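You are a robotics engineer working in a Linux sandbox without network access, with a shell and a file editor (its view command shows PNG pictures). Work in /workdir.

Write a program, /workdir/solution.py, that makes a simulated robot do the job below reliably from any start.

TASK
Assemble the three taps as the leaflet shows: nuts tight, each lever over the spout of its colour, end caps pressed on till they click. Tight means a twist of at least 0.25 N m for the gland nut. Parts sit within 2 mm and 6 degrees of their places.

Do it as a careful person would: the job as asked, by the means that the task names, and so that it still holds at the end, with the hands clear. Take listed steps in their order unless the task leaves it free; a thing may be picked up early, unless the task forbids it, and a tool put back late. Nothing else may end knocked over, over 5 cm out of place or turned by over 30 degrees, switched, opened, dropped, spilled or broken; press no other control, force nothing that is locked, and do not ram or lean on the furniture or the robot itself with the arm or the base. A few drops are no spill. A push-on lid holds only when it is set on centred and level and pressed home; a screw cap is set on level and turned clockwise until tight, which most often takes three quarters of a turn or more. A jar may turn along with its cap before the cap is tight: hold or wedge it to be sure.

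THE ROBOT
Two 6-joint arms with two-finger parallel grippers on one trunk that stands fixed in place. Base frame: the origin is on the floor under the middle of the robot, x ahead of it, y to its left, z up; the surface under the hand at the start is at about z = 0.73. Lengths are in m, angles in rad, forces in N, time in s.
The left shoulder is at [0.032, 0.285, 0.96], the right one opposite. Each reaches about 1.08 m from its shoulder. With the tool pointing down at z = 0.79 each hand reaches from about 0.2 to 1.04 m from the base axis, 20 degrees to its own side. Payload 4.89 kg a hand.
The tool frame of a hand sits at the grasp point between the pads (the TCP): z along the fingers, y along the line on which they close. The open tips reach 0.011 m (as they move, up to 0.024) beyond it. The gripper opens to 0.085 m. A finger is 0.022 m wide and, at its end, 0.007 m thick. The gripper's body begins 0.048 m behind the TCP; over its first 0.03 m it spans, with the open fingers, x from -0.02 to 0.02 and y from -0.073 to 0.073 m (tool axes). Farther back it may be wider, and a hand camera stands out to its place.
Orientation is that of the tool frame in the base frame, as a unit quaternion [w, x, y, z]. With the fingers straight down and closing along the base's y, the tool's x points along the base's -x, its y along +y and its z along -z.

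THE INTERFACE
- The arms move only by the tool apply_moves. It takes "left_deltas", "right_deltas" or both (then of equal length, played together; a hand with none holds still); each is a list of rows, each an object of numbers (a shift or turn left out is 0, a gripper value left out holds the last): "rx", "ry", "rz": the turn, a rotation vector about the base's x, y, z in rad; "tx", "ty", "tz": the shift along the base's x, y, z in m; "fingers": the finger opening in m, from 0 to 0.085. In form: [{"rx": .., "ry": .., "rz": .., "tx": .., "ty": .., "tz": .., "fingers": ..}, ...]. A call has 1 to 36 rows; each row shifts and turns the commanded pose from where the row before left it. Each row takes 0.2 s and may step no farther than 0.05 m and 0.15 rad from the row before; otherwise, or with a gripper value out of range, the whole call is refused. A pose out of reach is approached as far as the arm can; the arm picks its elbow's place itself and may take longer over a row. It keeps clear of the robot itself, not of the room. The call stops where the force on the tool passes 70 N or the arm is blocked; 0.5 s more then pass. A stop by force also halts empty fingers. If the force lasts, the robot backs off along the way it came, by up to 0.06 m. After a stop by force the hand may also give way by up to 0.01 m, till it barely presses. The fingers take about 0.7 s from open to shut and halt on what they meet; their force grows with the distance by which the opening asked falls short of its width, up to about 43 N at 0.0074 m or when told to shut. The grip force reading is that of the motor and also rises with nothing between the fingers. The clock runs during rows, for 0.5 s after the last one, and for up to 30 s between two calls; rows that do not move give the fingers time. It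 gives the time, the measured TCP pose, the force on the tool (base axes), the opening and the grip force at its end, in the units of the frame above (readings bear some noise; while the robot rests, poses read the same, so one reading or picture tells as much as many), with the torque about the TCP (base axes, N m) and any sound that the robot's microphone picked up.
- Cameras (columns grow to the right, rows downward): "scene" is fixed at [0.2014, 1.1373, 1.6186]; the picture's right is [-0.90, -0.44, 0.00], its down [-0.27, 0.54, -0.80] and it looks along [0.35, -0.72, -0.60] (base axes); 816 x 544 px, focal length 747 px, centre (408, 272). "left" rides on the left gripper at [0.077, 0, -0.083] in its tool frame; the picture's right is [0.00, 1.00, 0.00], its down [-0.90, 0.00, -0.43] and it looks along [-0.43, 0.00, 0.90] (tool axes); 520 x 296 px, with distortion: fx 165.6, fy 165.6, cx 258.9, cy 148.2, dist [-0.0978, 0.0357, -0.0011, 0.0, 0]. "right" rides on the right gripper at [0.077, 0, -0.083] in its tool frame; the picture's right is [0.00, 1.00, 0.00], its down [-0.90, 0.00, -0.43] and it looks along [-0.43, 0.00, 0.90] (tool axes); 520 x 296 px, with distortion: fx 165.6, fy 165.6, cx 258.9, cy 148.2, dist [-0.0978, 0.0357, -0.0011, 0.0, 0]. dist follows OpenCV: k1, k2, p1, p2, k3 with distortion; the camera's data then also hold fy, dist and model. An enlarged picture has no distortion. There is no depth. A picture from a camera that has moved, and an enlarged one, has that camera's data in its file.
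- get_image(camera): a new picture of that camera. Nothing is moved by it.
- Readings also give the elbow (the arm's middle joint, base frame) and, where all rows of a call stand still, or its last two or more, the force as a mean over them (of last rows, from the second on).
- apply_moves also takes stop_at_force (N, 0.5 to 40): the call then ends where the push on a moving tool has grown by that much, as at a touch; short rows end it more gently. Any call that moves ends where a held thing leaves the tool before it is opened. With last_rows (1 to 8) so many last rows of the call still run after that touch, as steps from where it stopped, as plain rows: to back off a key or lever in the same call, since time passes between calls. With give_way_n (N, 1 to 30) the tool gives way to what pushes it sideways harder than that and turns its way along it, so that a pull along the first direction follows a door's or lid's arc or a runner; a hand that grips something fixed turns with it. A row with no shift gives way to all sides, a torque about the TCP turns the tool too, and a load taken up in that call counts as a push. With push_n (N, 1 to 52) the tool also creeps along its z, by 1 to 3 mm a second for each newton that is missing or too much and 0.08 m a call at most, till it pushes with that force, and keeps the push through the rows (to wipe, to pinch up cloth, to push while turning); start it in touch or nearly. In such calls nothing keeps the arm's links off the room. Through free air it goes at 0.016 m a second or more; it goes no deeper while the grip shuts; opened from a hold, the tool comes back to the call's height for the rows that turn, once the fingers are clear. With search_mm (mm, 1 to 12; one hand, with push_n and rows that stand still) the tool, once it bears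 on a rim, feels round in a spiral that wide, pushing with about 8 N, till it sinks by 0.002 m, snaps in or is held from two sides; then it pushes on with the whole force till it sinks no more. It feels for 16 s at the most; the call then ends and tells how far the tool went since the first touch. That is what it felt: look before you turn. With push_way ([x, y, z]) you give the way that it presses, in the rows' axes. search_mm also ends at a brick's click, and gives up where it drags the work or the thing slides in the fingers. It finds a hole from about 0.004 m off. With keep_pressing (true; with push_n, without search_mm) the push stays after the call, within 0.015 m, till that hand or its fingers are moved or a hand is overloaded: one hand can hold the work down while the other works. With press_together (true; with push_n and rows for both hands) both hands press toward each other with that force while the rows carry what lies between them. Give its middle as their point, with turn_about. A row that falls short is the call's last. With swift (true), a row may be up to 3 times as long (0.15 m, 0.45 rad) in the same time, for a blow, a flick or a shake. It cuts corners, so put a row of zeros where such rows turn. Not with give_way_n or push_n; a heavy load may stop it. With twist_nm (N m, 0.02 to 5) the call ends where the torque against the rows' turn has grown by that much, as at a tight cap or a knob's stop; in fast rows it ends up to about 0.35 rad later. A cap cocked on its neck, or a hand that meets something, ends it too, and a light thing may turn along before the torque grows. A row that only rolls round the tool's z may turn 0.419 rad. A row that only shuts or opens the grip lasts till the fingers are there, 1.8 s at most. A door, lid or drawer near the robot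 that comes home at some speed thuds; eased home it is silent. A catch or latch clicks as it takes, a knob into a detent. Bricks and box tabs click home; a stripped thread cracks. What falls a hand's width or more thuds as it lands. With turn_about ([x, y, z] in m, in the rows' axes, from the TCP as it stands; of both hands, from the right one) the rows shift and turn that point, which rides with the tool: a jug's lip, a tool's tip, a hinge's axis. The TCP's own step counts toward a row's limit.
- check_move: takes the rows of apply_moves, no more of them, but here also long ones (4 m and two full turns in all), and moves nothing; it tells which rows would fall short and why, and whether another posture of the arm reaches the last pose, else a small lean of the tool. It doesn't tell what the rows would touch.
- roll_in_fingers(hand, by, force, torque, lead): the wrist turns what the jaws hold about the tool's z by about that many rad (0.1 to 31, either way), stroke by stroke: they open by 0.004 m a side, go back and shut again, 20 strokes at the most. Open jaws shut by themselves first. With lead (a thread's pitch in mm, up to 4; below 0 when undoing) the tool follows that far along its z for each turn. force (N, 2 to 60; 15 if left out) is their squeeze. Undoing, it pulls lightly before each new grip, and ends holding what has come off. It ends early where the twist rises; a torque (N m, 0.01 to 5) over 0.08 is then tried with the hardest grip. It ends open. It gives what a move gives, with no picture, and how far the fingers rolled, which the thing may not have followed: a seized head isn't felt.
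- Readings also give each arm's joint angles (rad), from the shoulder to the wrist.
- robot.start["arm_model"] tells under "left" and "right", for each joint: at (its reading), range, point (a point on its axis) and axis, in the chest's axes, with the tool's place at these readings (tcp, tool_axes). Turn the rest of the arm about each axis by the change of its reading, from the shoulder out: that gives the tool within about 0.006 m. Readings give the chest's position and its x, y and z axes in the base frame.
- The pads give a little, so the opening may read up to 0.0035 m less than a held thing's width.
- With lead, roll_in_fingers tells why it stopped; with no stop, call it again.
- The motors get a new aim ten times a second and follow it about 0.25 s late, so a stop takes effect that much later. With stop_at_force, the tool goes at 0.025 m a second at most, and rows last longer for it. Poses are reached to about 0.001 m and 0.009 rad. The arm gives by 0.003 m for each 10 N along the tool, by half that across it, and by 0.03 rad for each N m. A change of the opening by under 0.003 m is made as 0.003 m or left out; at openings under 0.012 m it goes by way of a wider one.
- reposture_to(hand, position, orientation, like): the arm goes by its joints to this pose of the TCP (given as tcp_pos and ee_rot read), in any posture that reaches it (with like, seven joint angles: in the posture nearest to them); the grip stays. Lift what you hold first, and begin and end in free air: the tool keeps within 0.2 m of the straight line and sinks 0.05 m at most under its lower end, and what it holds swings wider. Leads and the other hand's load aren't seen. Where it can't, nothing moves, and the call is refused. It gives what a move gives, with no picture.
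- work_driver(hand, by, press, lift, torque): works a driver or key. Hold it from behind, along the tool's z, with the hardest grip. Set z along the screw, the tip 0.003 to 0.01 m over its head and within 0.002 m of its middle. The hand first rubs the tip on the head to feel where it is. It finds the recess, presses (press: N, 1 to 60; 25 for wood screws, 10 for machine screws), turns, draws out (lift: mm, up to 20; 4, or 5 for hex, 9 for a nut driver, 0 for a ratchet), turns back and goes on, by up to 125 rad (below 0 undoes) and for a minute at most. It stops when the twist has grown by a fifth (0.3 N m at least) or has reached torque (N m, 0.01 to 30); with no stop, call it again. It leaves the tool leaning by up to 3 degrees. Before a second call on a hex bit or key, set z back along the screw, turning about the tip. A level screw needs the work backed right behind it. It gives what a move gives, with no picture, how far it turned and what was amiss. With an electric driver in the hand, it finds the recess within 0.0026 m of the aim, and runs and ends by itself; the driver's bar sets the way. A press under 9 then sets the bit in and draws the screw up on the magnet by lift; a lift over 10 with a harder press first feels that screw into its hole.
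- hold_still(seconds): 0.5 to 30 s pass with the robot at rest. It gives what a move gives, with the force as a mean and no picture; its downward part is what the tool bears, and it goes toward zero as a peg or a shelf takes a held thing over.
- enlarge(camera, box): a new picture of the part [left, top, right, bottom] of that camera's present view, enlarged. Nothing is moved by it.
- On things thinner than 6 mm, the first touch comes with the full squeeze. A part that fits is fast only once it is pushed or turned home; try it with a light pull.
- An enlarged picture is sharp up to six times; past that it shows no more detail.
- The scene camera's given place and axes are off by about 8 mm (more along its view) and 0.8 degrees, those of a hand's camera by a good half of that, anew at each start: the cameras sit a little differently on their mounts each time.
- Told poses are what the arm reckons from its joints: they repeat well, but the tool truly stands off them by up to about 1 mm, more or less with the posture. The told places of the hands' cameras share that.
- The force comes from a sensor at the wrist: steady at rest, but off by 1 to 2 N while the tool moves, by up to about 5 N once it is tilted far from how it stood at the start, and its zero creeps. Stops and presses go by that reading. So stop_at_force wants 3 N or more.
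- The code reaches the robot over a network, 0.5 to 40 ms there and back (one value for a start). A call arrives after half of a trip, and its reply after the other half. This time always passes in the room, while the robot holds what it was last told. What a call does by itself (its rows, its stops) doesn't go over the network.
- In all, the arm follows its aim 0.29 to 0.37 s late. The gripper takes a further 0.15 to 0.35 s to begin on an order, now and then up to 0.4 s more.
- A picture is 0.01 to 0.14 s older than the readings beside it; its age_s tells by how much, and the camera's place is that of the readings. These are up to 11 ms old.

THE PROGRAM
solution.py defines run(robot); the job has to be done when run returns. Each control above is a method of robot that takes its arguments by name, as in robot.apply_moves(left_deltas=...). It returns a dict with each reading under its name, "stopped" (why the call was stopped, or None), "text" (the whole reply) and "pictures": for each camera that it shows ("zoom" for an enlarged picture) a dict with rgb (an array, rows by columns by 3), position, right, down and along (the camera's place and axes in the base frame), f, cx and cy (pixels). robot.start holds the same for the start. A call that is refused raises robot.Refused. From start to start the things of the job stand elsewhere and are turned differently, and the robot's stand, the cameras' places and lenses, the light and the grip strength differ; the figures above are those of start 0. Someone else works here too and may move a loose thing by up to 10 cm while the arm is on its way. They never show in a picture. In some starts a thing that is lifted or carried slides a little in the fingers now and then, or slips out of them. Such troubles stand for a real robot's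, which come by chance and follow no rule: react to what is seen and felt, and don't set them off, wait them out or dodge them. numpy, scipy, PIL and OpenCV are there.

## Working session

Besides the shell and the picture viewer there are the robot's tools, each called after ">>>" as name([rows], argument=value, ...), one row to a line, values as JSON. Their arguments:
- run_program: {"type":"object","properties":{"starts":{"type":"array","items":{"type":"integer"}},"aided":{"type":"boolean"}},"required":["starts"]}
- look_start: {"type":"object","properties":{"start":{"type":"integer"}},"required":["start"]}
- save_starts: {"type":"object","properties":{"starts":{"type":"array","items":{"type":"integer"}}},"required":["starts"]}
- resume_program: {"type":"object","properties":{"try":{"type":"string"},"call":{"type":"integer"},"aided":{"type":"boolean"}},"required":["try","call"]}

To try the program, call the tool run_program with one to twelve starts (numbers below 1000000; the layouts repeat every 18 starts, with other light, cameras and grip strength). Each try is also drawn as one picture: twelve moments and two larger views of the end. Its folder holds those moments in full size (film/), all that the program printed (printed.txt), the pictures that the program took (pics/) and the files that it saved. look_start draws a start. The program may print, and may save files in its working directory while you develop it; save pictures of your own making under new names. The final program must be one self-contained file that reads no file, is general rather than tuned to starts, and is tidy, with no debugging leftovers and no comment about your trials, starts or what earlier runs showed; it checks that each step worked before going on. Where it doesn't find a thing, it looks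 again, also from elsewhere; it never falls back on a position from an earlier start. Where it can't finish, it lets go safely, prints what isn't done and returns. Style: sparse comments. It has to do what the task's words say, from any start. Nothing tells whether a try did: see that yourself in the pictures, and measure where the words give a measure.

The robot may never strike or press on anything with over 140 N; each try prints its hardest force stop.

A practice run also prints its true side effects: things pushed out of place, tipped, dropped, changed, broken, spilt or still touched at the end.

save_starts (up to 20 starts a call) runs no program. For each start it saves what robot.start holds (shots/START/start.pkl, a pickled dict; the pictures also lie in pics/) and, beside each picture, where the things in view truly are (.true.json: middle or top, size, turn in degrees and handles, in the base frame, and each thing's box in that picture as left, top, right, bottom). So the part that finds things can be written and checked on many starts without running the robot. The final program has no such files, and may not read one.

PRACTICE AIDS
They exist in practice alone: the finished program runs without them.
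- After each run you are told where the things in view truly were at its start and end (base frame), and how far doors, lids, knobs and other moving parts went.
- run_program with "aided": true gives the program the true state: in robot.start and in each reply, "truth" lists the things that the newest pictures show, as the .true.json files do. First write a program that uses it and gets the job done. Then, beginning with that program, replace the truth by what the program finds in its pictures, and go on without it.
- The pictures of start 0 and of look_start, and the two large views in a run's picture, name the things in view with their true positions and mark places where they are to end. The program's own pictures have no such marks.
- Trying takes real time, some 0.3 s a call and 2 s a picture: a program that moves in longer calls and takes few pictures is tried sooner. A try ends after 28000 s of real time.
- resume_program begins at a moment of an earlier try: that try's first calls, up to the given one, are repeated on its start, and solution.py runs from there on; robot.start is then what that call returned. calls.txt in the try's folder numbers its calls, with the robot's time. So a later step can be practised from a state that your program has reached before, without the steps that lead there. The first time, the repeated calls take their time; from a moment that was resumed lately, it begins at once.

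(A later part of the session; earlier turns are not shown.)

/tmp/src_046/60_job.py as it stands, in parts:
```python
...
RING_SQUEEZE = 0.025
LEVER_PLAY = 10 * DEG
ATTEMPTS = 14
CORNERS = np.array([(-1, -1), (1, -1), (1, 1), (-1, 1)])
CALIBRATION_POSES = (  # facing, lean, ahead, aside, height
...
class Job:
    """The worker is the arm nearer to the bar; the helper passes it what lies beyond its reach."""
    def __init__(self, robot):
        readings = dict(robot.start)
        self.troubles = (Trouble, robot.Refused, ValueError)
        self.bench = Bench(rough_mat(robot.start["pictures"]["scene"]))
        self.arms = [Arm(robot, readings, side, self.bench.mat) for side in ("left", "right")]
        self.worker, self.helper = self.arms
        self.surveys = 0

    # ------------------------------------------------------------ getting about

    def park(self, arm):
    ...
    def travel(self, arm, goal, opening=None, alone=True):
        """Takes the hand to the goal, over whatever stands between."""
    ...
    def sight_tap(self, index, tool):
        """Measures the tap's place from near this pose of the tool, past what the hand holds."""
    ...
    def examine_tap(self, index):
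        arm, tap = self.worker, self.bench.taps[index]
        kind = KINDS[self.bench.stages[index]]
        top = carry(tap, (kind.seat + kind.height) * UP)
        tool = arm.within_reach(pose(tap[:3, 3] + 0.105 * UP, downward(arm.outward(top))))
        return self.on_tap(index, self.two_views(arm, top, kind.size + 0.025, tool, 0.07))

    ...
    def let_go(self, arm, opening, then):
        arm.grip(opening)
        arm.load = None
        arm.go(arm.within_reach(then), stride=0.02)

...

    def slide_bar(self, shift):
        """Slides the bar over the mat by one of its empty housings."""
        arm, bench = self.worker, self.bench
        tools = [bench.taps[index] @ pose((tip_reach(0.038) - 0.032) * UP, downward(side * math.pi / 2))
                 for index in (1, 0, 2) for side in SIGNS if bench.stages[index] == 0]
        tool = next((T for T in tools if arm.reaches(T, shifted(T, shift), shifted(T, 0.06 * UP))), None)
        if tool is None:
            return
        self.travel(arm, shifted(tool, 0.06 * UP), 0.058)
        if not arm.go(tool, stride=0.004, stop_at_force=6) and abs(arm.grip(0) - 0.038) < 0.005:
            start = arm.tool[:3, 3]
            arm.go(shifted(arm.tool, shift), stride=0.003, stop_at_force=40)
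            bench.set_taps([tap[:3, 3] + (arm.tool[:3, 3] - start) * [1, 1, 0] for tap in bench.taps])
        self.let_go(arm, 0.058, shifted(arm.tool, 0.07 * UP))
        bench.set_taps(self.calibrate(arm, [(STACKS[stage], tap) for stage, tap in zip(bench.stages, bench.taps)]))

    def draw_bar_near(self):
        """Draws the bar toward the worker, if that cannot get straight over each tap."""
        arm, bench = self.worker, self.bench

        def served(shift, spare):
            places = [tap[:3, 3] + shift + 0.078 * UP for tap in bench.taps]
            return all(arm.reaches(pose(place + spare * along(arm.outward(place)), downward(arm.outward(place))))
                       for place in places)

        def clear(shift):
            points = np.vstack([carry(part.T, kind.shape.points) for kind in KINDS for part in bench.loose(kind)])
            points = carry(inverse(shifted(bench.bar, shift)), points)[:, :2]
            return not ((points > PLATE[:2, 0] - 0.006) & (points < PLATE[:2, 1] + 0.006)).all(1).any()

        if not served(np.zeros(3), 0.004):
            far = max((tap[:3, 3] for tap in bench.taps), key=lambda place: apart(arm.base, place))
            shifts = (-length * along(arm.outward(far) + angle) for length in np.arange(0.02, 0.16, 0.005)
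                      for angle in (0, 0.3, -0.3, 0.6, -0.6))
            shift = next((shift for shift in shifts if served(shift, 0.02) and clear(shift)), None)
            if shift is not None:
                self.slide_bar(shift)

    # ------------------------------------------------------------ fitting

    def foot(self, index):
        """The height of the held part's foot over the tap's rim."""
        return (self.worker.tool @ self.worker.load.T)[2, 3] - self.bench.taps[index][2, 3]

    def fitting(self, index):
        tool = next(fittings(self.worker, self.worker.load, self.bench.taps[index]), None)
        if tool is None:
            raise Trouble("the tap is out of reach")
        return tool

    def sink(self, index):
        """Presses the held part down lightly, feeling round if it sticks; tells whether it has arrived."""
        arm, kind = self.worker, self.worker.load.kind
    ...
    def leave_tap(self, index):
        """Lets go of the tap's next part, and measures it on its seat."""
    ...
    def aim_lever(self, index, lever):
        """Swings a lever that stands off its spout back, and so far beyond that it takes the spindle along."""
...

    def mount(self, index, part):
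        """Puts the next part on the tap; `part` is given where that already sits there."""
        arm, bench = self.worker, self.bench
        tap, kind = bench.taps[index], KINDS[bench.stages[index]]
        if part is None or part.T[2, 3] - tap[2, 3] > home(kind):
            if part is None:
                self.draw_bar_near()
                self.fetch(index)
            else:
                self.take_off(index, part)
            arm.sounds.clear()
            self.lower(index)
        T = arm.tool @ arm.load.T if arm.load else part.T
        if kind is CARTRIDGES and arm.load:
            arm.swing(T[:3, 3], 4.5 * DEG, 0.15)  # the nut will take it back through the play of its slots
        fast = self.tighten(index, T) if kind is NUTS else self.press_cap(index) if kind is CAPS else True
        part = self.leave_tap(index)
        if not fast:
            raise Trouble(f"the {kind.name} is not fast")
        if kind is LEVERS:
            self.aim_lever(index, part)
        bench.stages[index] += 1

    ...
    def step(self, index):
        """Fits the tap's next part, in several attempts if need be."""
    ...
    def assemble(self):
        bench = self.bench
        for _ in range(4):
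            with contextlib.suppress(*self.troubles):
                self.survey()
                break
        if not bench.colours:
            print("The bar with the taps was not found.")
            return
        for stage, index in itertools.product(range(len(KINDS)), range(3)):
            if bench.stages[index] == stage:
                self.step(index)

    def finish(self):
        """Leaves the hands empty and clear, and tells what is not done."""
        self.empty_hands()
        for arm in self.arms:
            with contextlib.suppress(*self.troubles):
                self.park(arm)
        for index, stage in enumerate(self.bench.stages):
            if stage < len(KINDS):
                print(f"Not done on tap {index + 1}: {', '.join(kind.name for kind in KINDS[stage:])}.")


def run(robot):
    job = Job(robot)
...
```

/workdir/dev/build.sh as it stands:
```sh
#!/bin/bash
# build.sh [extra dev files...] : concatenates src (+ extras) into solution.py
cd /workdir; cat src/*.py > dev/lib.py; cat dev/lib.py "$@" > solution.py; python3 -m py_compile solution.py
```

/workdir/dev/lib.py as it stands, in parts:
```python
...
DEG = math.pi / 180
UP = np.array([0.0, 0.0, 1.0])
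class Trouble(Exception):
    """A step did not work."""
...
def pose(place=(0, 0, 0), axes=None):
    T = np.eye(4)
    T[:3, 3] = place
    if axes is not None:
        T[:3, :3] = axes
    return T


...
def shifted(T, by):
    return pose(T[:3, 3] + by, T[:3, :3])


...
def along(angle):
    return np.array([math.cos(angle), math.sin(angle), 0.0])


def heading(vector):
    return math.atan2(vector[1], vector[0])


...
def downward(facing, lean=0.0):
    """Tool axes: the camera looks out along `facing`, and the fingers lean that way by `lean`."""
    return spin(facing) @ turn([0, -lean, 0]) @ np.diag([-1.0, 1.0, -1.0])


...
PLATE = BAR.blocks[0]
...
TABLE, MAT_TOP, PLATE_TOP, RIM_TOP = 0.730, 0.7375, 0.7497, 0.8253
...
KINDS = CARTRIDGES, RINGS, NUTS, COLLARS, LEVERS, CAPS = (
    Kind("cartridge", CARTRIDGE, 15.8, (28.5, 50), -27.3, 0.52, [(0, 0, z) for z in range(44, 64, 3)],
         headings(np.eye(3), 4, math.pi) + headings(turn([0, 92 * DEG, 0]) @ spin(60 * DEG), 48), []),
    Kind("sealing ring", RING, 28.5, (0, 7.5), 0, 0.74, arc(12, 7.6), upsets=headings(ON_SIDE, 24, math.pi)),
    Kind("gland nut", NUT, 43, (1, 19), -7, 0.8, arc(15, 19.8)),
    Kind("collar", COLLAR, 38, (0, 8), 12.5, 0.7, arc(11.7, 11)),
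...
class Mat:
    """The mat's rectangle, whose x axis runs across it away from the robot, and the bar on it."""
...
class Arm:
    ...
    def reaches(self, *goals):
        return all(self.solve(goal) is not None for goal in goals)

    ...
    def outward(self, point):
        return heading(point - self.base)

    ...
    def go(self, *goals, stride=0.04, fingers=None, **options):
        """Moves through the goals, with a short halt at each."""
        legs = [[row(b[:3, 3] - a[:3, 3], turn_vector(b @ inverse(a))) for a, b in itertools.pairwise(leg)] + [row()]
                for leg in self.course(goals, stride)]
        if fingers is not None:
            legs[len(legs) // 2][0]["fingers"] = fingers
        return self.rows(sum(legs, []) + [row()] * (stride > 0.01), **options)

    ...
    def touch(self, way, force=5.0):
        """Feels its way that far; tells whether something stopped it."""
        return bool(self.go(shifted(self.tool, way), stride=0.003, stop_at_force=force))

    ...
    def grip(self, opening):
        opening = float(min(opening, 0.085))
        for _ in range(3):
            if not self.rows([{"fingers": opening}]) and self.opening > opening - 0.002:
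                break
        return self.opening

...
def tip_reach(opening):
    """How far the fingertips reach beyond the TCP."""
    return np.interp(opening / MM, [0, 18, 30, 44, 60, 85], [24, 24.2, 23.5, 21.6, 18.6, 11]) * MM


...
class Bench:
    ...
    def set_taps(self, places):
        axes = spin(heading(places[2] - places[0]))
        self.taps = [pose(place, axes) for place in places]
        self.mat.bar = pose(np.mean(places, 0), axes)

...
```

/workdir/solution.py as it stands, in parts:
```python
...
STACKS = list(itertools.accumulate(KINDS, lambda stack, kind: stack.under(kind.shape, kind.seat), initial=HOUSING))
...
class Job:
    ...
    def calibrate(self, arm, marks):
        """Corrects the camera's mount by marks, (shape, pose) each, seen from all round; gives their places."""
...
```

View /tmp/m.png

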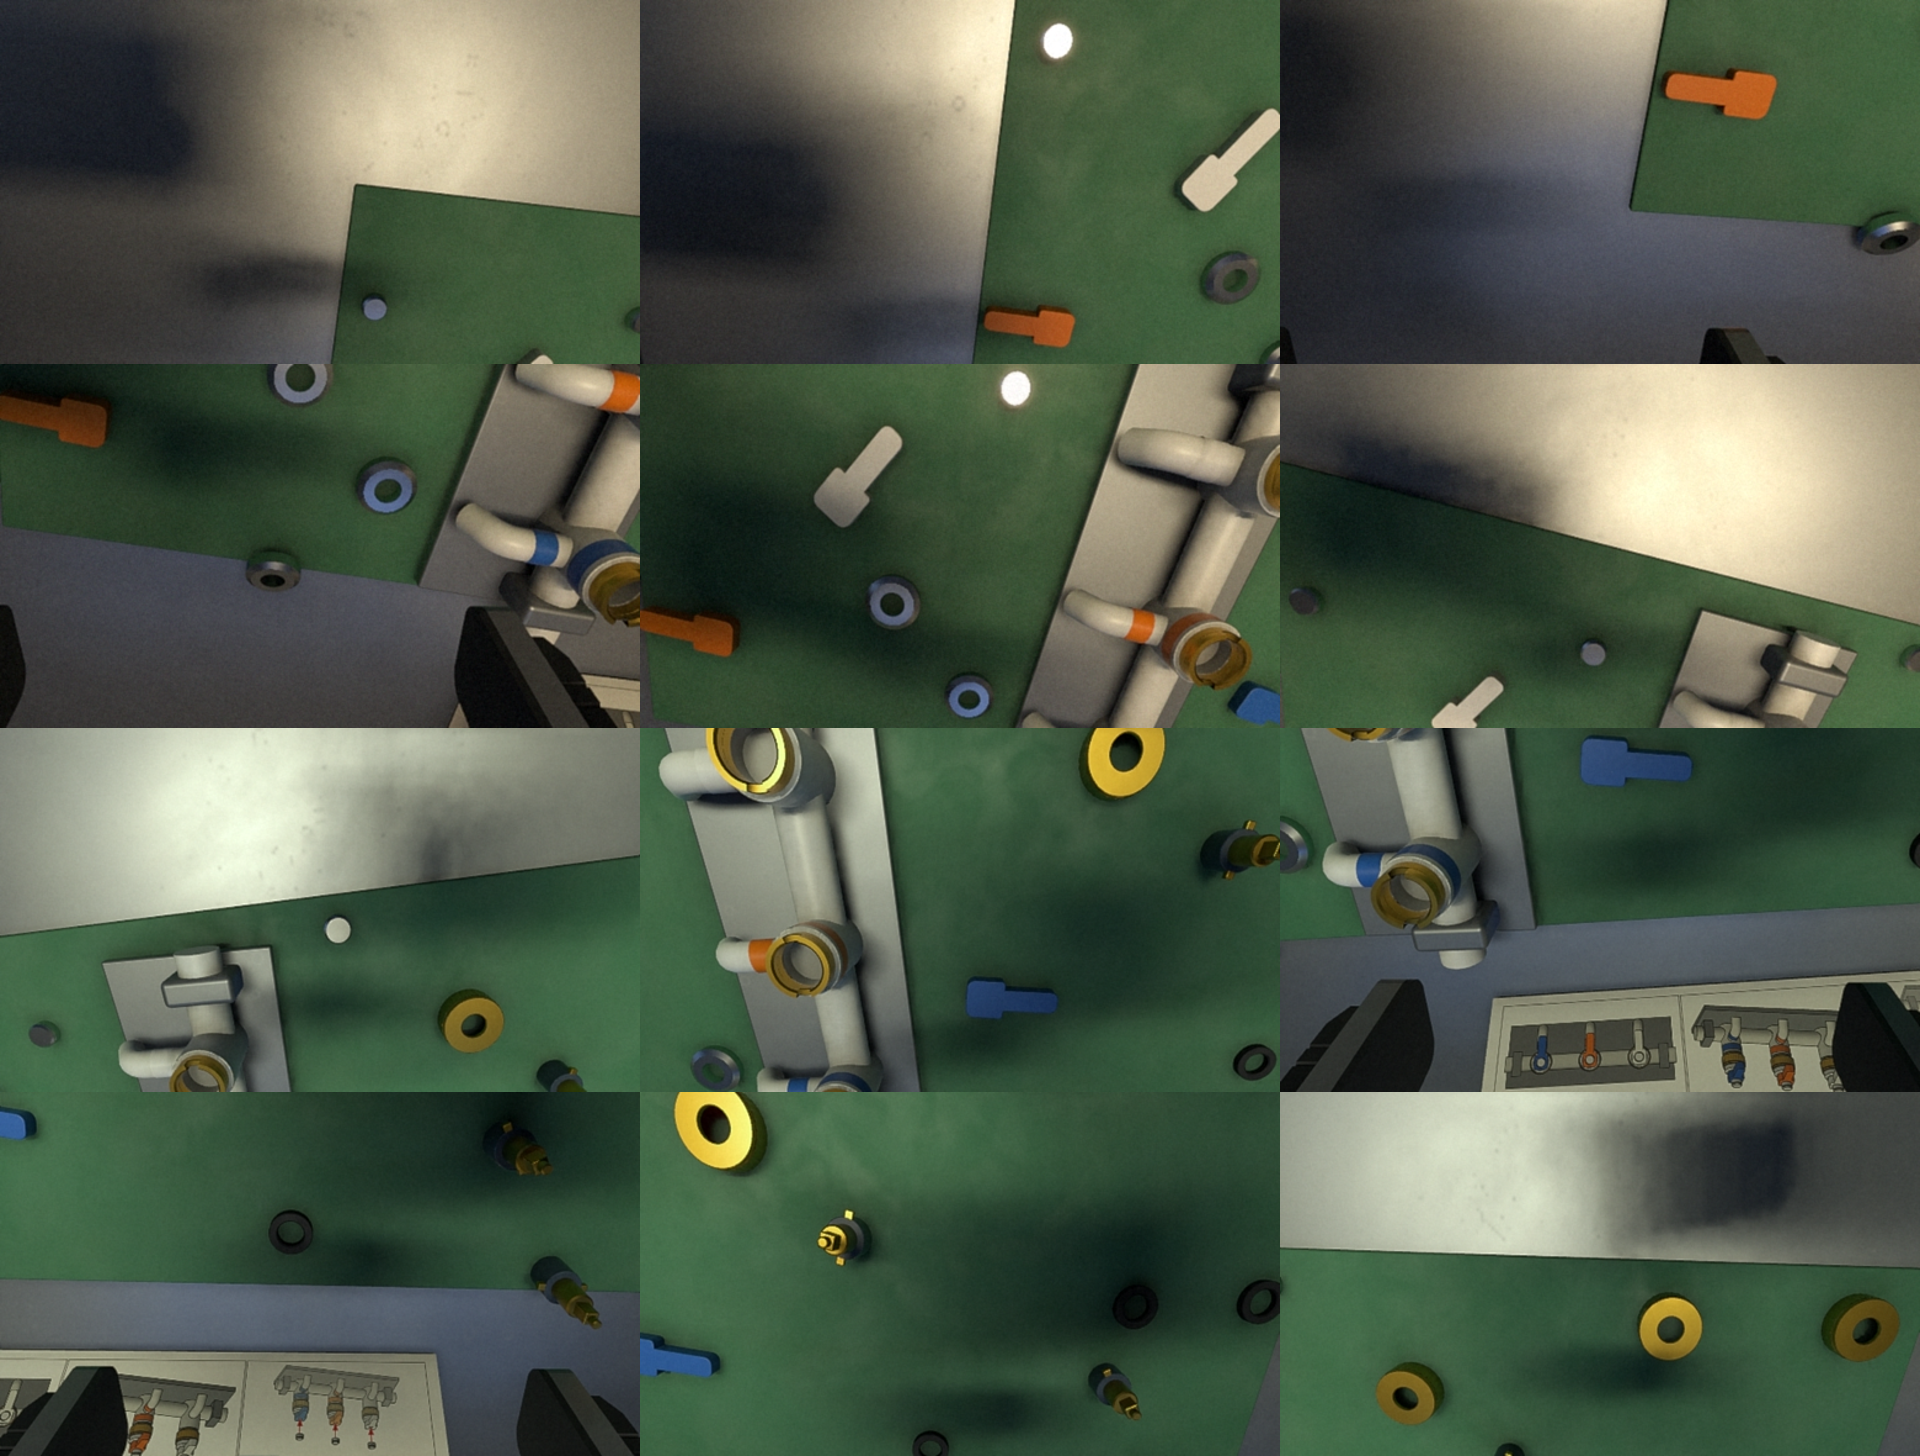

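```bash
cd /workdir && rm -rf /tmp/src_046b && cp -r src /tmp/src_046b && python - <<'E'
import sys; sys.path.insert(0,'/tmp'); from sub import sub
sub('60_job.py',
("""        self.surveys = 0

""","""        self.surveys = 0
        self.drawn = np.zeros(3)

"""),
("""    def slide_bar(self, shift):
""","""    def shove_bar(self, shift):
        \"\"\"Moves the hand, which grips the bar or bears on it, and notes how far the bar has gone along.\"\"\"
        start = self.worker.tool
        self.worker.go(shifted(start, shift), stride=0.003, stop_at_force=40)
        moved = (self.worker.tool - start)[:3, 3] * [1, 1, 0]
        self.bench.set_taps([tap[:3, 3] + moved for tap in self.bench.taps])
        self.drawn += moved

    def slide_bar(self, shift):
"""),
("""            start = arm.tool[:3, 3]
            arm.go(shifted(arm.tool, shift), stride=0.003, stop_at_force=40)
            bench.set_taps([tap[:3, 3] + (arm.tool[:3, 3] - start) * [1, 1, 0] for tap in bench.taps])
""","""            self.shove_bar(shift)
"""),
("""                self.slide_bar(shift)

""","""                self.slide_bar(shift)

    def return_bar(self):
        \"\"\"Pushes a bar that was drawn near back along its length, with the shut fingertips at its end.\"\"\"
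        arm, bar = self.worker, self.bench.bar
        way = math.copysign(1, -self.drawn @ bar[:3, 0]) * bar[:3, 0]
        distance = -self.drawn @ way - 0.008
        end = bar[:3, 3] - (PLATE[0, 1] + 0.032) * way
        tool = pose([*end[:2], MAT_TOP + 0.006 + tip_reach(0)], downward(heading(way)))
        if distance > 0.015 and arm.reaches(tool, shifted(tool, (distance + 0.032) * way)):
            self.travel(arm, shifted(tool, 0.04 * UP), 0)
            if not arm.go(tool, stride=0.004, stop_at_force=6) and arm.touch(0.032 * way, 6):
                self.shove_bar(distance * way)
            arm.go(shifted(arm.tool, 0.004 * UP - 0.025 * way), stride=0.01)

"""),
("""                self.step(index)

""","""                self.step(index)
        if min(bench.stages) == len(KINDS):
            with contextlib.suppress(*self.troubles):
                self.return_bar()

"""),
("""for kind in KINDS[stage:])}.")
""","""for kind in KINDS[stage:])}.")
        if np.linalg.norm(self.drawn) > 0.045:
            print("The bar is not back in its place.")
"""))
E
diff /tmp/src_046b/60_job.py src/60_job.py; dev/build.sh
cat > /tmp/resume.py <<'E'


def run(robot):
    mat = Mat(np.array([[0, 0], [1, 1], [0, 1.]])); mat.T = pose([MATX, MATY, MAT_TOP]); mat.half = np.array([.175, .4595])
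    G['rough_mat'] = lambda p: mat
    robot.start['pictures']['scene'] = None
    for cam in ('left', 'right'): robot.start['pictures'][cam] = robot.get_image(camera=cam)['pictures'][cam]
    job = Job(robot); b = job.bench
    b.leaflet_span = SPAN; b.colours = ['white', 'orange', 'blue']; b.stages = [6, 6, 6]
    b.set_taps(np.array([[.6975, .1192, .824], [.7925, .1196, .8247], [.888, .120, .8253]]))
    for arm in job.arms:
        arm.calibrated = True; arm.parked = arm.tool[0, 3] < 0.45
    job.drawn = np.array([-.056, .0215, 0])
    try:
        job.return_bar(); print('drawn', job.drawn)
    finally: job.finish()
E
grep -m2 "parts:" runs/044_start330/trace.txt
```

```text
27a28
>         self.drawn = np.zeros(3)
414a416,423
>     def shove_bar(self, shift):
>         """Moves the hand, which grips the bar or bears on it, and notes how far the bar has gone along."""
>         start = self.worker.tool
>         self.worker.go(shifted(start, shift), stride=0.003, stop_at_force=40)
>         moved = (self.worker.tool - start)[:3, 3] * [1, 1, 0]
>         self.bench.set_taps([tap[:3, 3] + moved for tap in self.bench.taps])
>         self.drawn += moved
> 
425,427c434
<             start = arm.tool[:3, 3]
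<             arm.go(shifted(arm.tool, shift), stride=0.003, stop_at_force=40)
<             bench.set_taps([tap[:3, 3] + (arm.tool[:3, 3] - start) * [1, 1, 0] for tap in bench.taps])
---
>             self.shove_bar(shift)
452a460,472
>     def return_bar(self):
>         """Pushes a bar that was drawn near back along its length, with the shut fingertips at its end."""
>         arm, bar = self.worker, self.bench.bar
>         way = math.copysign(1, -self.drawn @ bar[:3, 0]) * bar[:3, 0]
>         distance = -self.drawn @ way - 0.008
>         end = bar[:3, 3] - (PLATE[0, 1] + 0.032) * way
>         tool = pose([*end[:2], MAT_TOP + 0.006 + tip_reach(0)], downward(heading(way)))
>         if distance > 0.015 and arm.reaches(tool, shifted(tool, (distance + 0.032) * way)):
>             self.travel(arm, shifted(tool, 0.04 * UP), 0)
>             if not arm.go(tool, stride=0.004, stop_at_force=6) and arm.touch(0.032 * way, 6):
>                 self.shove_bar(distance * way)
>             arm.go(shifted(arm.tool, 0.004 * UP - 0.025 * way), stride=0.01)
> 
651a672,674
>         if min(bench.stages) == len(KINDS):
>             with contextlib.suppress(*self.troubles):
>                 self.return_bar()
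661a685,686
>         if np.linalg.norm(self.drawn) > 0.045:
>             print("The bar is not back in its place.")
    90 parts: 9 mat [837.2 196.1] [350.5 919. ] leaflet [-150.  320.]
   163 parts: 20 mat [839.7 194.8] [348.9 919.3] leaflet [-140.  330.]
```

```bash
cd /workdir && sed -i 's/MATX, MATY/.8397, .1948/; s/SPAN/(-.14, .33)/' /tmp/resume.py && dev/build.sh dev/trace.py /tmp/resume.py && tail -16 solution.py
```

```text
def run(robot):
    mat = Mat(np.array([[0, 0], [1, 1], [0, 1.]])); mat.T = pose([.8397, .1948, MAT_TOP]); mat.half = np.array([.175, .4595])
    G['rough_mat'] = lambda p: mat
    robot.start['pictures']['scene'] = None
    for cam in ('left', 'right'): robot.start['pictures'][cam] = robot.get_image(camera=cam)['pictures'][cam]
    job = Job(robot); b = job.bench
    b.leaflet_span = (-.14, .33); b.colours = ['white', 'orange', 'blue']; b.stages = [6, 6, 6]
    b.set_taps(np.array([[.6975, .1192, .824], [.7925, .1196, .8247], [.888, .120, .8253]]))
    for arm in job.arms:
        arm.calibrated = True; arm.parked = arm.tool[0, 3] < 0.45
    job.drawn = np.array([-.056, .0215, 0])
    try:
        job.return_bar(); print('drawn', job.drawn)
    finally: job.finish()
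```

>>> resume_program(try="046_start366", call=741)

```text
start 366: the program ran to its end; ended at 1647 s after 9 calls; force stops 0; side effects: none; picture: runs/047_start366/film.png
truly, at the start (base frame, m): tap bar middle [0.849, 0.084, 0.782], turned -3.0 degrees; tap cartridge middle [0.823, 0.355, 0.774], turned -17.0 degrees; sealing ring middle [0.978, 0.402, 0.742], turned -148.0 degrees; chrome collar middle [0.937, -0.021, 0.743], turned -91.0 degrees; white lever middle [0.796, -0.116, 0.745], turned -125.0 degrees; tap cartridge middle [1.007, 0.578, 0.774], turned 88.0 degrees; sealing ring middle [0.861, 0.632, 0.742], turned -145.0 degrees; chrome collar middle [0.873, -0.088, 0.743], turned -100.0 degrees; orange lever middle [0.918, -0.229, 0.745], turned -4.0 degrees; tap cartridge middle [0.918, 0.533, 0.774], turned 27.0 degrees; sealing ring middle [0.866, 0.546, 0.742], turned 76.0 degrees; chrome collar middle [1.014, -0.081, 0.743], turned -111.0 degrees; blue lever middle [0.904, 0.215, 0.745], turned 170.0 degrees; gland nut middle [0.766, 0.287, 0.748], turned 65.0 degrees; end cap middle [0.688, 0.198, 0.743], turned 173.0 degrees; gland nut middle [0.713, 0.476, 0.748], turned -48.0 degrees
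truly, at the end (base frame, m): tap bar middle [0.794, 0.104, 0.781], turned 0.0 degrees; chrome collar middle [0.792, 0.119, 0.842], turned -102.0 degrees; white lever middle [0.698, 0.1, 0.855], turned 0.0 degrees; chrome collar middle [0.697, 0.119, 0.842], turned -90.0 degrees; orange lever middle [0.793, 0.1, 0.856], turned 0.0 degrees; chrome collar middle [0.887, 0.12, 0.843], turned -90.0 degrees; blue lever middle [0.889, 0.1, 0.857], turned 1.0 degrees; gland nut middle [0.888, 0.12, 0.827], turned -2.0 degrees; end cap middle [0.698, 0.119, 0.868], turned -142.0 degrees; gland nut middle [0.698, 0.119, 0.826], turned -136.0 degrees; end cap middle [0.793, 0.12, 0.869], turned -14.0 degrees; gland nut middle [0.793, 0.119, 0.827], turned 72.0 degrees; end cap middle [0.888, 0.12, 0.87], turned 165.0 degrees
drawn [-0.1  0.   0. ]
The bar is not back in its place.
```

```bash
cd /workdir; cat runs/047_start366/trace.txt | cut -c1-330; tail -12 runs/047_start366/calls.txt; ls runs/047_start366/film runs/047_start366/pics
```

```text
  1634     {'stop_at_force': 6} tcp [595.4 118.4 767.4] F [-0.6 -0.5  0.5] o 0.0 g 32 
  1637     {'stop_at_force': 6} tcp [616.7 118.3 767.4] F [-0.9  0.2 -0.6] o 0.0 g 32 ['stopped in row 10 (left hand): touch']
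  1639     {'stop_at_force': 40} tcp [617.6 118.2 767.5] F [-2.4  0.1 -0.1] o 0.0 g 30 ['stopped in row 6 (left hand): touch']
  1640 FINISH [6, 6, 6] real 1622 cpu 2
739 1625.5 s apply_moves
740 1626.3 s apply_moves
741 1627.5 s apply_moves
742 1627.5 s get_image
743 1627.6 s get_image
744 1631.5 s apply_moves
745 1634.3 s apply_moves
746 1636.9 s apply_moves
747 1638.6 s apply_moves
748 1640.0 s apply_moves
749 1646.0 s apply_moves
750 1647.3 s apply_moves
runs/047_start366/film:
00_0s.png
01_35s.png
02_65s.png
03_142s.png
04_249s.png
05_313s.png
06_449s.png
07_558s.png
08_948s.png
09_1304s.png
10_1453s.png
11_1647s.png

runs/047_start366/pics:
795_left.json
795_left.png
796_right.json
796_right.png
```

View /workdir/runs/047_start366/film.png

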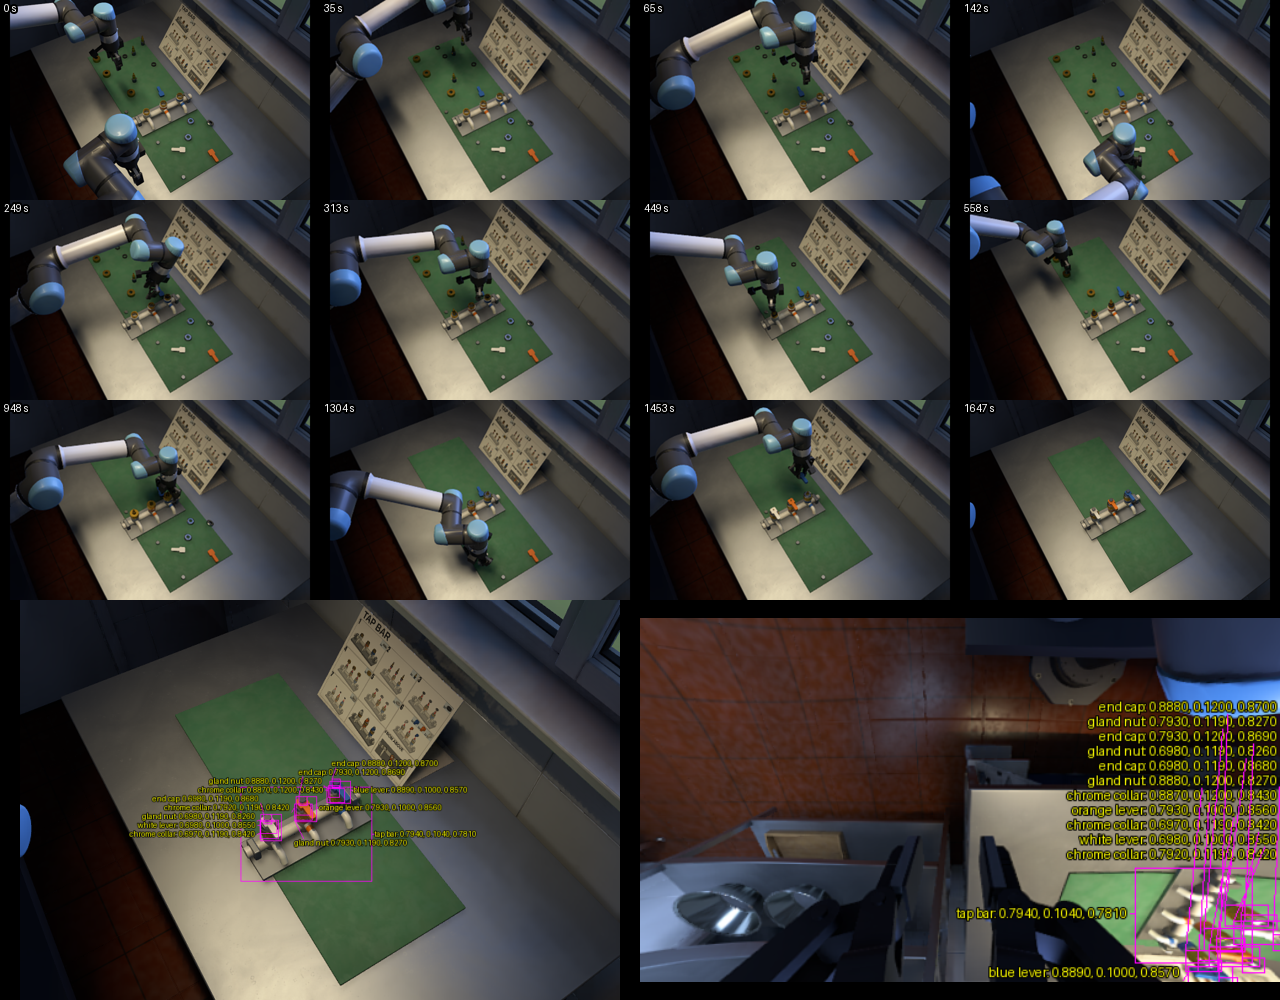

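```bash
cd /workdir && python - <<'E'
import re
p='/workdir/src/60_job.py'; s=open(p).read()
a=s.index("    def return_bar(self):"); b=s.index("    # ------------------------------------------------------------ fitting")
s=s[:a]+'''    def return_bar(self):
        """Slides a bar that was drawn near back along its length, lifting its end bracket over the mat's edge."""
        arm, bar = self.worker, self.bench.bar
        way = math.copysign(1, -self.drawn @ bar[:3, 0]) * bar[:3, 0]
        shift = (-self.drawn @ way - 0.005) * way
        tool = pose(bar[:3, 3] - 0.146 * way - 0.046 * UP, downward(heading(way), 25 * DEG))
        if np.linalg.norm(shift) > 0.015 and arm.reaches(tool, shifted(tool, shift)):
            self.travel(arm, tool @ pose(-0.05 * UP), 0.066)
            if not arm.go(tool, stride=0.004, stop_at_force=6) and 0.03 < arm.grip(0) < 0.05:
                arm.go(shifted(arm.tool, 0.01 * UP), stride=0.002)
                self.shove_bar(shift)
                arm.touch(-0.012 * UP, 12)
            self.let_go(arm, 0.066, arm.tool @ pose(-0.05 * UP))

'''+s[b:]
s=s.replace("Moves the hand, which grips the bar or bears on it, and notes how far the bar has gone along.","Moves the hand that grips the bar, and notes how far the bar has gone along.")
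open(p,'w').write(s)
E
dev/build.sh dev/trace.py /tmp/resume.py
```

```text
(no output)
```

>>> resume_program(try="046_start366", call=741)

```text
start 366: the program ran to its end; ended at 1655 s after 12 calls; force stops 0; side effects: none; picture: runs/048_start366/film.png
truly, at the start (base frame, m): tap bar middle [0.849, 0.084, 0.782], turned -3.0 degrees; tap cartridge middle [0.823, 0.355, 0.774], turned -17.0 degrees; sealing ring middle [0.978, 0.402, 0.742], turned -148.0 degrees; chrome collar middle [0.937, -0.021, 0.743], turned -91.0 degrees; white lever middle [0.796, -0.116, 0.745], turned -125.0 degrees; tap cartridge middle [1.007, 0.578, 0.774], turned 88.0 degrees; sealing ring middle [0.861, 0.632, 0.742], turned -145.0 degrees; chrome collar middle [0.873, -0.088, 0.743], turned -100.0 degrees; orange lever middle [0.918, -0.229, 0.745], turned -4.0 degrees; tap cartridge middle [0.918, 0.533, 0.774], turned 27.0 degrees; sealing ring middle [0.866, 0.546, 0.742], turned 76.0 degrees; chrome collar middle [1.014, -0.081, 0.743], turned -111.0 degrees; blue lever middle [0.904, 0.215, 0.745], turned 170.0 degrees; gland nut middle [0.766, 0.287, 0.748], turned 65.0 degrees; end cap middle [0.688, 0.198, 0.743], turned 173.0 degrees; gland nut middle [0.713, 0.476, 0.748], turned -48.0 degrees
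truly, at the end (base frame, m): tap bar middle [0.834, 0.103, 0.782], turned 0.0 degrees; chrome collar middle [0.832, 0.118, 0.843], turned -102.0 degrees; white lever middle [0.738, 0.098, 0.857], turned -1.0 degrees; chrome collar middle [0.737, 0.118, 0.843], turned -90.0 degrees; orange lever middle [0.832, 0.098, 0.857], turned -3.0 degrees; chrome collar middle [0.928, 0.118, 0.843], turned -90.0 degrees; blue lever middle [0.927, 0.098, 0.857], turned -4.0 degrees; gland nut middle [0.929, 0.117, 0.828], turned -2.0 degrees; end cap middle [0.738, 0.118, 0.87], turned -142.0 degrees; gland nut middle [0.739, 0.118, 0.828], turned -136.0 degrees; end cap middle [0.833, 0.118, 0.87], turned -14.0 degrees; gland nut middle [0.834, 0.118, 0.828], turned 72.0 degrees; end cap middle [0.928, 0.117, 0.87], turned 164.0 degrees
drawn [-0.  0.  0.]
```

```bash
cd /workdir; cat runs/048_start366/trace.txt | cut -c1-250; tail -13 runs/048_start366/calls.txt; grep -n "def on_tap" -A20 src/60_job.py | head -5; grep -n "def grasp_pose" -A22 src/50_bench.py
```

```text
  1635     {'stop_at_force': 6} tcp [646.5 118.6 778.5] F [-1.4 -1.   0.4] o 65.6 g 0 
  1637     {'fingers': 0.0} tcp [646.3 119.5 778.7] F [0.7 3.5 1. ] o 46.0 g 40 
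  1643     {'stop_at_force': 40} tcp [690.4 117.9 781.7] F [-19.6   0.  -13.4] o 46.0 g 40 
  1644     {'stop_at_force': 12} tcp [690.5 117.8 781.6] F [-2.5  1.7 -2. ] o 46.0 g 39 ['stopped in row 4 (left hand): touch']
  1646     {'fingers': 0.066} tcp [690.5 117.8 781.7] F [-1.5 -1.1 -0.1] o 65.6 g 0 
  1647 FINISH [6, 6, 6] real 45 cpu 1
741 1627.5 s apply_moves
742 1627.5 s get_image
743 1627.6 s get_image
744 1631.3 s apply_moves
745 1634.7 s apply_moves
746 1636.7 s apply_moves
747 1638.7 s apply_moves
748 1642.9 s apply_moves
749 1644.3 s apply_moves
750 1645.7 s apply_moves
751 1647.3 s apply_moves
752 1653.4 s apply_moves
753 1654.7 s apply_moves
213:    def on_tap(self, index, views):
214-        """The tap's next part, if the views show it there and no longer show what it covers."""
215-        tap, stage = self.bench.taps[index], self.bench.stages[index]
216-        kind, stack = KINDS[stage], STACKS[stage]
217-        below, _ = locate(stack, [tap], views, 0.003, [0.002, 0.002, 0.001, 0.001, 0.001, 0.05])
217:def grasp_pose(part, axes, pitch, offset, mat):
218-    """The tool as deep over the part's waist as the floor and the part's shoulder allow."""
219-    kind = part.kind
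220-    width, waist = kind.hold(axes.T @ part.T[:3, :3])
221-    half = np.ptp(kind.waist) / 2
222-    cos, sin = abs(math.cos(pitch)), abs(math.sin(pitch))
223-    depth = (half - 1.7 * MM) * cos + 0.008 * sin
224-    if kind is CARTRIDGES:
225-        depth = min(depth, (half - 0.011 * sin) / max(cos, 0.1))
226-    tips = pose(carry(part.T, waist) + axes @ [offset, 0, depth], axes)
227-    if pitch or part.tilt < 3 * DEG:
228-        ys = np.array([0, 0.007, 0.014]) + width / 2
229-        corners = carry(tips, sheet(np.linspace(-0.011, 0.011, 9), np.r_[ys, -ys], 0))
230-        lack = (mat.floor(corners) + 1.3 * MM - corners[:, 2]).max()
231-        tips = tips @ pose(max(lack, 0) / axes[2, 2] * UP)
232-    return tips @ pose(-tip_reach(width) * UP)
233-
234-
235-def grasps(arm, part, bench, square=False):
236-    """Ways for the arm to take the part, the best first; `square` ones come along the part's axis."""
237-    kind, axis = part.kind, part.T[:3, 2]
238-    if kind is LEVERS:
239-        closings = [side * way for way in part.T[:3, :2 - square].T for side in SIGNS]
```

```bash
cd /workdir && cp /tmp/src_046b/60_job.py src/60_job.py && python - <<'E'
import sys; sys.path.insert(0,'/tmp'); from sub import sub
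sub('60_job.py',
("""LEVER_PLAY = 10 * DEG
""","""LEVER_PLAY = 10 * DEG
BAR_LEEWAY = 0.048
"""),
("""        self.surveys = 0

""","""        self.surveys = 0
        self.drawn = np.zeros(3)

"""),
("""    def slide_bar(self, shift):
        \"\"\"Slides the bar over the mat by one of its empty housings.\"\"\"
        arm, bench = self.worker, self.bench
""","""    def shove_bar(self, shift):
        \"\"\"Moves the hand that grips the bar, and notes how far the bar has gone along.\"\"\"
        start = self.worker.tool
        self.worker.go(shifted(start, shift), stride=0.003, stop_at_force=40)
        moved = (self.worker.tool - start)[:3, 3] * [1, 1, 0]
        self.bench.set_taps([tap[:3, 3] + moved for tap in self.bench.taps])

    def slide_bar(self, shift):
        \"\"\"Slides the bar over the mat by one of its empty housings.\"\"\"
        arm, bench, before = self.worker, self.bench, self.bench.taps[1]
"""),
("""            start = arm.tool[:3, 3]
            arm.go(shifted(arm.tool, shift), stride=0.003, stop_at_force=40)
            bench.set_taps([tap[:3, 3] + (arm.tool[:3, 3] - start) * [1, 1, 0] for tap in bench.taps])
""","""            self.shove_bar(shift)
"""),
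("""for stage, tap in zip(bench.stages, bench.taps)]))
""","""for stage, tap in zip(bench.stages, bench.taps)]))
        self.drawn += (bench.taps[1] - before)[:3, 3]
"""),
("""                self.slide_bar(shift)

""","""                self.slide_bar(shift)

    def return_bar(self):
        \"\"\"Slides the bar some way back along its length, lifting its end bracket over the mat's edge.\"\"\"
        arm, bench, before = self.worker, self.bench, self.bench.taps[1]
        way = math.copysign(1, -self.drawn @ before[:3, 0]) * before[:3, 0]
        tool = pose(before[:3, 3] - 0.146 * way - 0.046 * UP, downward(heading(way), 25 * DEG))
        if not arm.reaches(tool):
            raise Trouble("the bar's end is out of reach")
        self.travel(arm, tool @ pose(-0.05 * UP), 0.066)
        if not arm.go(tool, stride=0.004, stop_at_force=6) and abs(arm.grip(0) - 0.046) < 0.005:
            arm.go(shifted(arm.tool, 0.01 * UP), stride=0.002)
            self.shove_bar((np.linalg.norm(self.drawn) - 0.032) * way)
            arm.touch(-0.012 * UP, 12)
        self.let_go(arm, 0.066, arm.tool @ pose(-0.05 * UP))
        for index, tap in enumerate(bench.taps):
            self.sight_tap(index, pose(tap[:3, 3] + 0.065 * UP, downward(arm.outward(tap[:3, 3]))))
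        self.drawn += (bench.taps[1] - before)[:3, 3]

"""),
("""    def mount(self, index, part):
""","""    def recheck_lever(self, index):
        \"\"\"Aims the lever of a finished tap anew, where it has swung.\"\"\"
        self.bench.stages[index] = KINDS.index(LEVERS)
        try:
            self.aim_lever(index, self.leave_tap(index))
        except self.troubles as trouble:
            print(f"Tap {index + 1}: {trouble.args[0]}.")
        self.bench.stages[index] = len(KINDS)

    def mount(self, index, part):
"""),
("""                self.step(index)

""","""                self.step(index)
        if min(bench.stages) == len(KINDS) and np.linalg.norm(self.drawn) > BAR_LEEWAY:
            with contextlib.suppress(*self.troubles):
                self.return_bar()
            for index in range(3):
                self.recheck_lever(index)

"""),
("""for kind in KINDS[stage:])}.")
""","""for kind in KINDS[stage:])}.")
        if np.linalg.norm(self.drawn) > BAR_LEEWAY:
            print("The bar is not back in its place.")
"""))
sub('60_job.py',("""            self.aim_lever(index, self.leave_tap(index))
""","""            lever = self.examine_tap(index)
            if lever is None:
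                raise Trouble("the lever could not be checked")
            self.aim_lever(index, lever)
"""))
s=open('/tmp/resume.py').read()
s=s.replace("job.return_bar(); print('drawn', job.drawn)","job.survey = lambda: None; job.assemble(); print('drawn', job.drawn * 1000)")
open('/tmp/resume.py','w').write(s)
E
dev/build.sh dev/trace.py /tmp/resume.py; grep -E "calibrated left" runs/044_start330/trace.txt | head -1
```

```text
    83 calibrated left [ 1.9 -0.3  1.7 -7.1 -8.3  8.2] [943.7  93.7 824.9 848.7  98.  825.1 753.7 102.3 825.2]
```

```bash
cd /workdir && python - <<'E'
s=open('/tmp/resume.py').read()
s=s.replace("    job.drawn =","    b.set_taps(job.calibrate(job.worker, [(STACKS[6], tap) for tap in b.taps]))\n    job.drawn =")
open('/tmp/resume.py','w').write(s)
E
dev/build.sh dev/trace.py /tmp/resume.py; tail -8 solution.py
```

```text
    b.set_taps(np.array([[.6975, .1192, .824], [.7925, .1196, .8247], [.888, .120, .8253]]))
    for arm in job.arms:
        arm.calibrated = True; arm.parked = arm.tool[0, 3] < 0.45
    b.set_taps(job.calibrate(job.worker, [(STACKS[6], tap) for tap in b.taps]))
    job.drawn = np.array([-.056, .0215, 0])
    try:
        job.survey = lambda: None; job.assemble(); print('drawn', job.drawn * 1000)
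    finally: job.finish()
```

>>> resume_program(try="046_start366", call=741)

```text
start 366: the program ran to its end; ended at 1728 s after 57 calls; force stops 0; side effects: none; picture: runs/049_start366/film.png
truly, at the start (base frame, m): tap bar middle [0.849, 0.084, 0.782], turned -3.0 degrees; tap cartridge middle [0.823, 0.355, 0.774], turned -17.0 degrees; sealing ring middle [0.978, 0.402, 0.742], turned -148.0 degrees; chrome collar middle [0.937, -0.021, 0.743], turned -91.0 degrees; white lever middle [0.796, -0.116, 0.745], turned -125.0 degrees; tap cartridge middle [1.007, 0.578, 0.774], turned 88.0 degrees; sealing ring middle [0.861, 0.632, 0.742], turned -145.0 degrees; chrome collar middle [0.873, -0.088, 0.743], turned -100.0 degrees; orange lever middle [0.918, -0.229, 0.745], turned -4.0 degrees; tap cartridge middle [0.918, 0.533, 0.774], turned 27.0 degrees; sealing ring middle [0.866, 0.546, 0.742], turned 76.0 degrees; chrome collar middle [1.014, -0.081, 0.743], turned -111.0 degrees; blue lever middle [0.904, 0.215, 0.745], turned 170.0 degrees; gland nut middle [0.766, 0.287, 0.748], turned 65.0 degrees; end cap middle [0.688, 0.198, 0.743], turned 173.0 degrees; gland nut middle [0.713, 0.476, 0.748], turned -48.0 degrees
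truly, at the end (base frame, m): tap bar middle [0.797, 0.105, 0.781], turned 0.0 degrees; chrome collar middle [0.795, 0.121, 0.842], turned -103.0 degrees; white lever middle [0.701, 0.102, 0.855], turned 0.0 degrees; chrome collar middle [0.701, 0.121, 0.842], turned -90.0 degrees; orange lever middle [0.796, 0.101, 0.856], turned -1.0 degrees; chrome collar middle [0.891, 0.12, 0.843], turned -90.0 degrees; blue lever middle [0.891, 0.101, 0.857], turned 0.0 degrees; gland nut middle [0.892, 0.12, 0.827], turned -2.0 degrees; end cap middle [0.701, 0.121, 0.868], turned -142.0 degrees; gland nut middle [0.702, 0.121, 0.826], turned -136.0 degrees; end cap middle [0.796, 0.121, 0.869], turned -15.0 degrees; gland nut middle [0.797, 0.12, 0.827], turned 72.0 degrees; end cap middle [0.891, 0.12, 0.87], turned 164.0 degrees
drawn [-51.9  22.2   0. ]
The bar is not back in its place.
```

```bash
cd /workdir; cat runs/049_start366/trace.txt | cut -c1-250
```

```text
  1666 calibrated left [ 0.4  0.4  9.8 -6.8 -5.9 -7.1] [697.3 121.3 823.3 792.6 121.5 824.1 887.9 121.6 824.1]
  1689     {'stop_at_force': 6} tcp [646.2 121.1 777.8] F [-1.7 -1.3  1.4] o 65.6 g 0 
  1691     {'fingers': 0.0} tcp [646.2 119.6 778. ] F [-2.6 -4.3  0.9] o 46.0 g 40 
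  1695     {'stop_at_force': 40} tcp [651.9 121.6 778.5] F [ 4.4 -4.  -0.9] o 46.0 g 39 ['stopped in row 7 (left hand): touch']
  1696     {'stop_at_force': 12} tcp [651.8 121.6 778.4] F [ 3.1 -1.8  0.3] o 46.0 g 40 ['stopped in row 5 (left hand): touch']
  1698     {'fingers': 0.066} tcp [649.4 121.1 778.7] F [-0.2 -0.9  0.2] o 65.6 g 0 
  1703   tap True off [-1.5  0.5 -0.1] rot [ 0.  -0.  -0.9] score 0.74
  1705   tap True off [-1.8 -0.  -0.1] rot [ 0.  -0.  -1.1] score 0.74
  1708   tap True off [-1.9 -0.4  0.1] rot [ 0.   0.  -0.6] score 0.72
  1712   seated 2 off [-0.5  0.3  0.2] rot [ 1.1 -0.6  0. ] s0.98 through 0.18
  1716   seated 2 off [-0.2  0.4  0.4] rot [ 1.2 -0.7 -0.7] s1.00 through 0.13
  1721   seated 2 off [ 0.1 -0.6  0.4] rot [ 1.2 -0.4 -0. ] s1.04 through -0.07
  1721 FINISH [6, 6, 6] real 143 cpu 36
```

```bash
cd /workdir && python - <<'E'
import sys; sys.path.insert(0,'/tmp'); from sub import sub
sub('60_job.py',("arm.go(shifted(arm.tool, 0.01 * UP), stride=0.002)","arm.go(shifted(arm.tool, 0.018 * UP), stride=0.002, stop_at_force=30)"),
("arm.touch(-0.012 * UP, 12)","arm.touch(-0.02 * UP, 14)"))
E
dev/build.sh dev/trace.py /tmp/resume.py
```

```text
(no output)
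```

>>> resume_program(try="046_start366", call=741)

```text
start 366: the program ran to its end; ended at 1727 s after 55 calls; force stops 0; side effects: none; picture: runs/050_start366/film.png
truly, at the start (base frame, m): tap bar middle [0.849, 0.084, 0.782], turned -3.0 degrees; tap cartridge middle [0.823, 0.355, 0.774], turned -17.0 degrees; sealing ring middle [0.978, 0.402, 0.742], turned -148.0 degrees; chrome collar middle [0.937, -0.021, 0.743], turned -91.0 degrees; white lever middle [0.796, -0.116, 0.745], turned -125.0 degrees; tap cartridge middle [1.007, 0.578, 0.774], turned 88.0 degrees; sealing ring middle [0.861, 0.632, 0.742], turned -145.0 degrees; chrome collar middle [0.873, -0.088, 0.743], turned -100.0 degrees; orange lever middle [0.918, -0.229, 0.745], turned -4.0 degrees; tap cartridge middle [0.918, 0.533, 0.774], turned 27.0 degrees; sealing ring middle [0.866, 0.546, 0.742], turned 76.0 degrees; chrome collar middle [1.014, -0.081, 0.743], turned -111.0 degrees; blue lever middle [0.904, 0.215, 0.745], turned 170.0 degrees; gland nut middle [0.766, 0.287, 0.748], turned 65.0 degrees; end cap middle [0.688, 0.198, 0.743], turned 173.0 degrees; gland nut middle [0.713, 0.476, 0.748], turned -48.0 degrees
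truly, at the end (base frame, m): tap bar middle [0.813, 0.105, 0.782], turned 0.0 degrees; chrome collar middle [0.812, 0.12, 0.843], turned -102.0 degrees; white lever middle [0.717, 0.101, 0.857], turned -1.0 degrees; chrome collar middle [0.717, 0.121, 0.843], turned -90.0 degrees; orange lever middle [0.812, 0.101, 0.857], turned -3.0 degrees; chrome collar middle [0.907, 0.12, 0.843], turned -90.0 degrees; blue lever middle [0.907, 0.1, 0.857], turned -2.0 degrees; gland nut middle [0.908, 0.119, 0.828], turned -2.0 degrees; end cap middle [0.718, 0.121, 0.87], turned -142.0 degrees; gland nut middle [0.718, 0.121, 0.828], turned -136.0 degrees; end cap middle [0.813, 0.12, 0.87], turned -15.0 degrees; gland nut middle [0.813, 0.12, 0.828], turned 71.0 degrees; end cap middle [0.908, 0.12, 0.87], turned 164.0 degrees
drawn [-35.3  21.7   0. ]
```

```bash
cd /workdir; cat runs/050_start366/trace.txt | cut -c1-250
```

```text
  1667 calibrated left [ 0.3  0.5  9.8 -6.2 -5.  -6.4] [697.3 121.4 823.4 792.6 121.5 824.1 887.9 121.5 824.3]
  1687     {'stop_at_force': 6} tcp [646.8 121.3 777.6] F [-1.1 -1.   0.9] o 65.6 g 0 
  1689     {'fingers': 0.0} tcp [646.5 119.6 778. ] F [-0.2 -5.6  0.9] o 46.0 g 40 
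  1692     {'stop_at_force': 30} tcp [648.1 121.6 791.9] F [ 10.1  -3.1 -20.2] o 46.0 g 40 
  1695     {'stop_at_force': 40} tcp [667.4 121.4 793.2] F [-17.   -0.1 -16.4] o 46.0 g 40 
  1697     {'stop_at_force': 14} tcp [667.6 121.5 781.1] F [  3.5  -1.7 -12.4] o 46.0 g 39 ['stopped in row 7 (left hand): touch']
  1699     {'fingers': 0.066} tcp [667.5 121.5 781.3] F [-1.3 -1.   0.8] o 65.6 g 0 
  1704   tap True off [2.2 0.8 0.2] rot [ 0.   0.  -1.7] score 0.73
  1706   tap True off [1.4 0.4 0. ] rot [ 0.   0.  -3.6] score 0.73
  1710   tap True off [ 1.6 -0.4  0.1] rot [ 0.  0. -3.] score 0.71
  1713   seated 2 off [-0.8  0.4  1.5] rot [ 1.  -0.7 -0.9] s1.00 through 0.19
  1717   seated 2 off [-0.4  0.1  0.9] rot [ 1.1  0.1 -3.1] s1.00 through 0.13
  1720   seated 1 off [-0.1 -0.1 -0.1] rot [ 0.7  0.  -2.5] s0.99 through -0.12
  1720 FINISH [6, 6, 6] real 152 cpu 34
```

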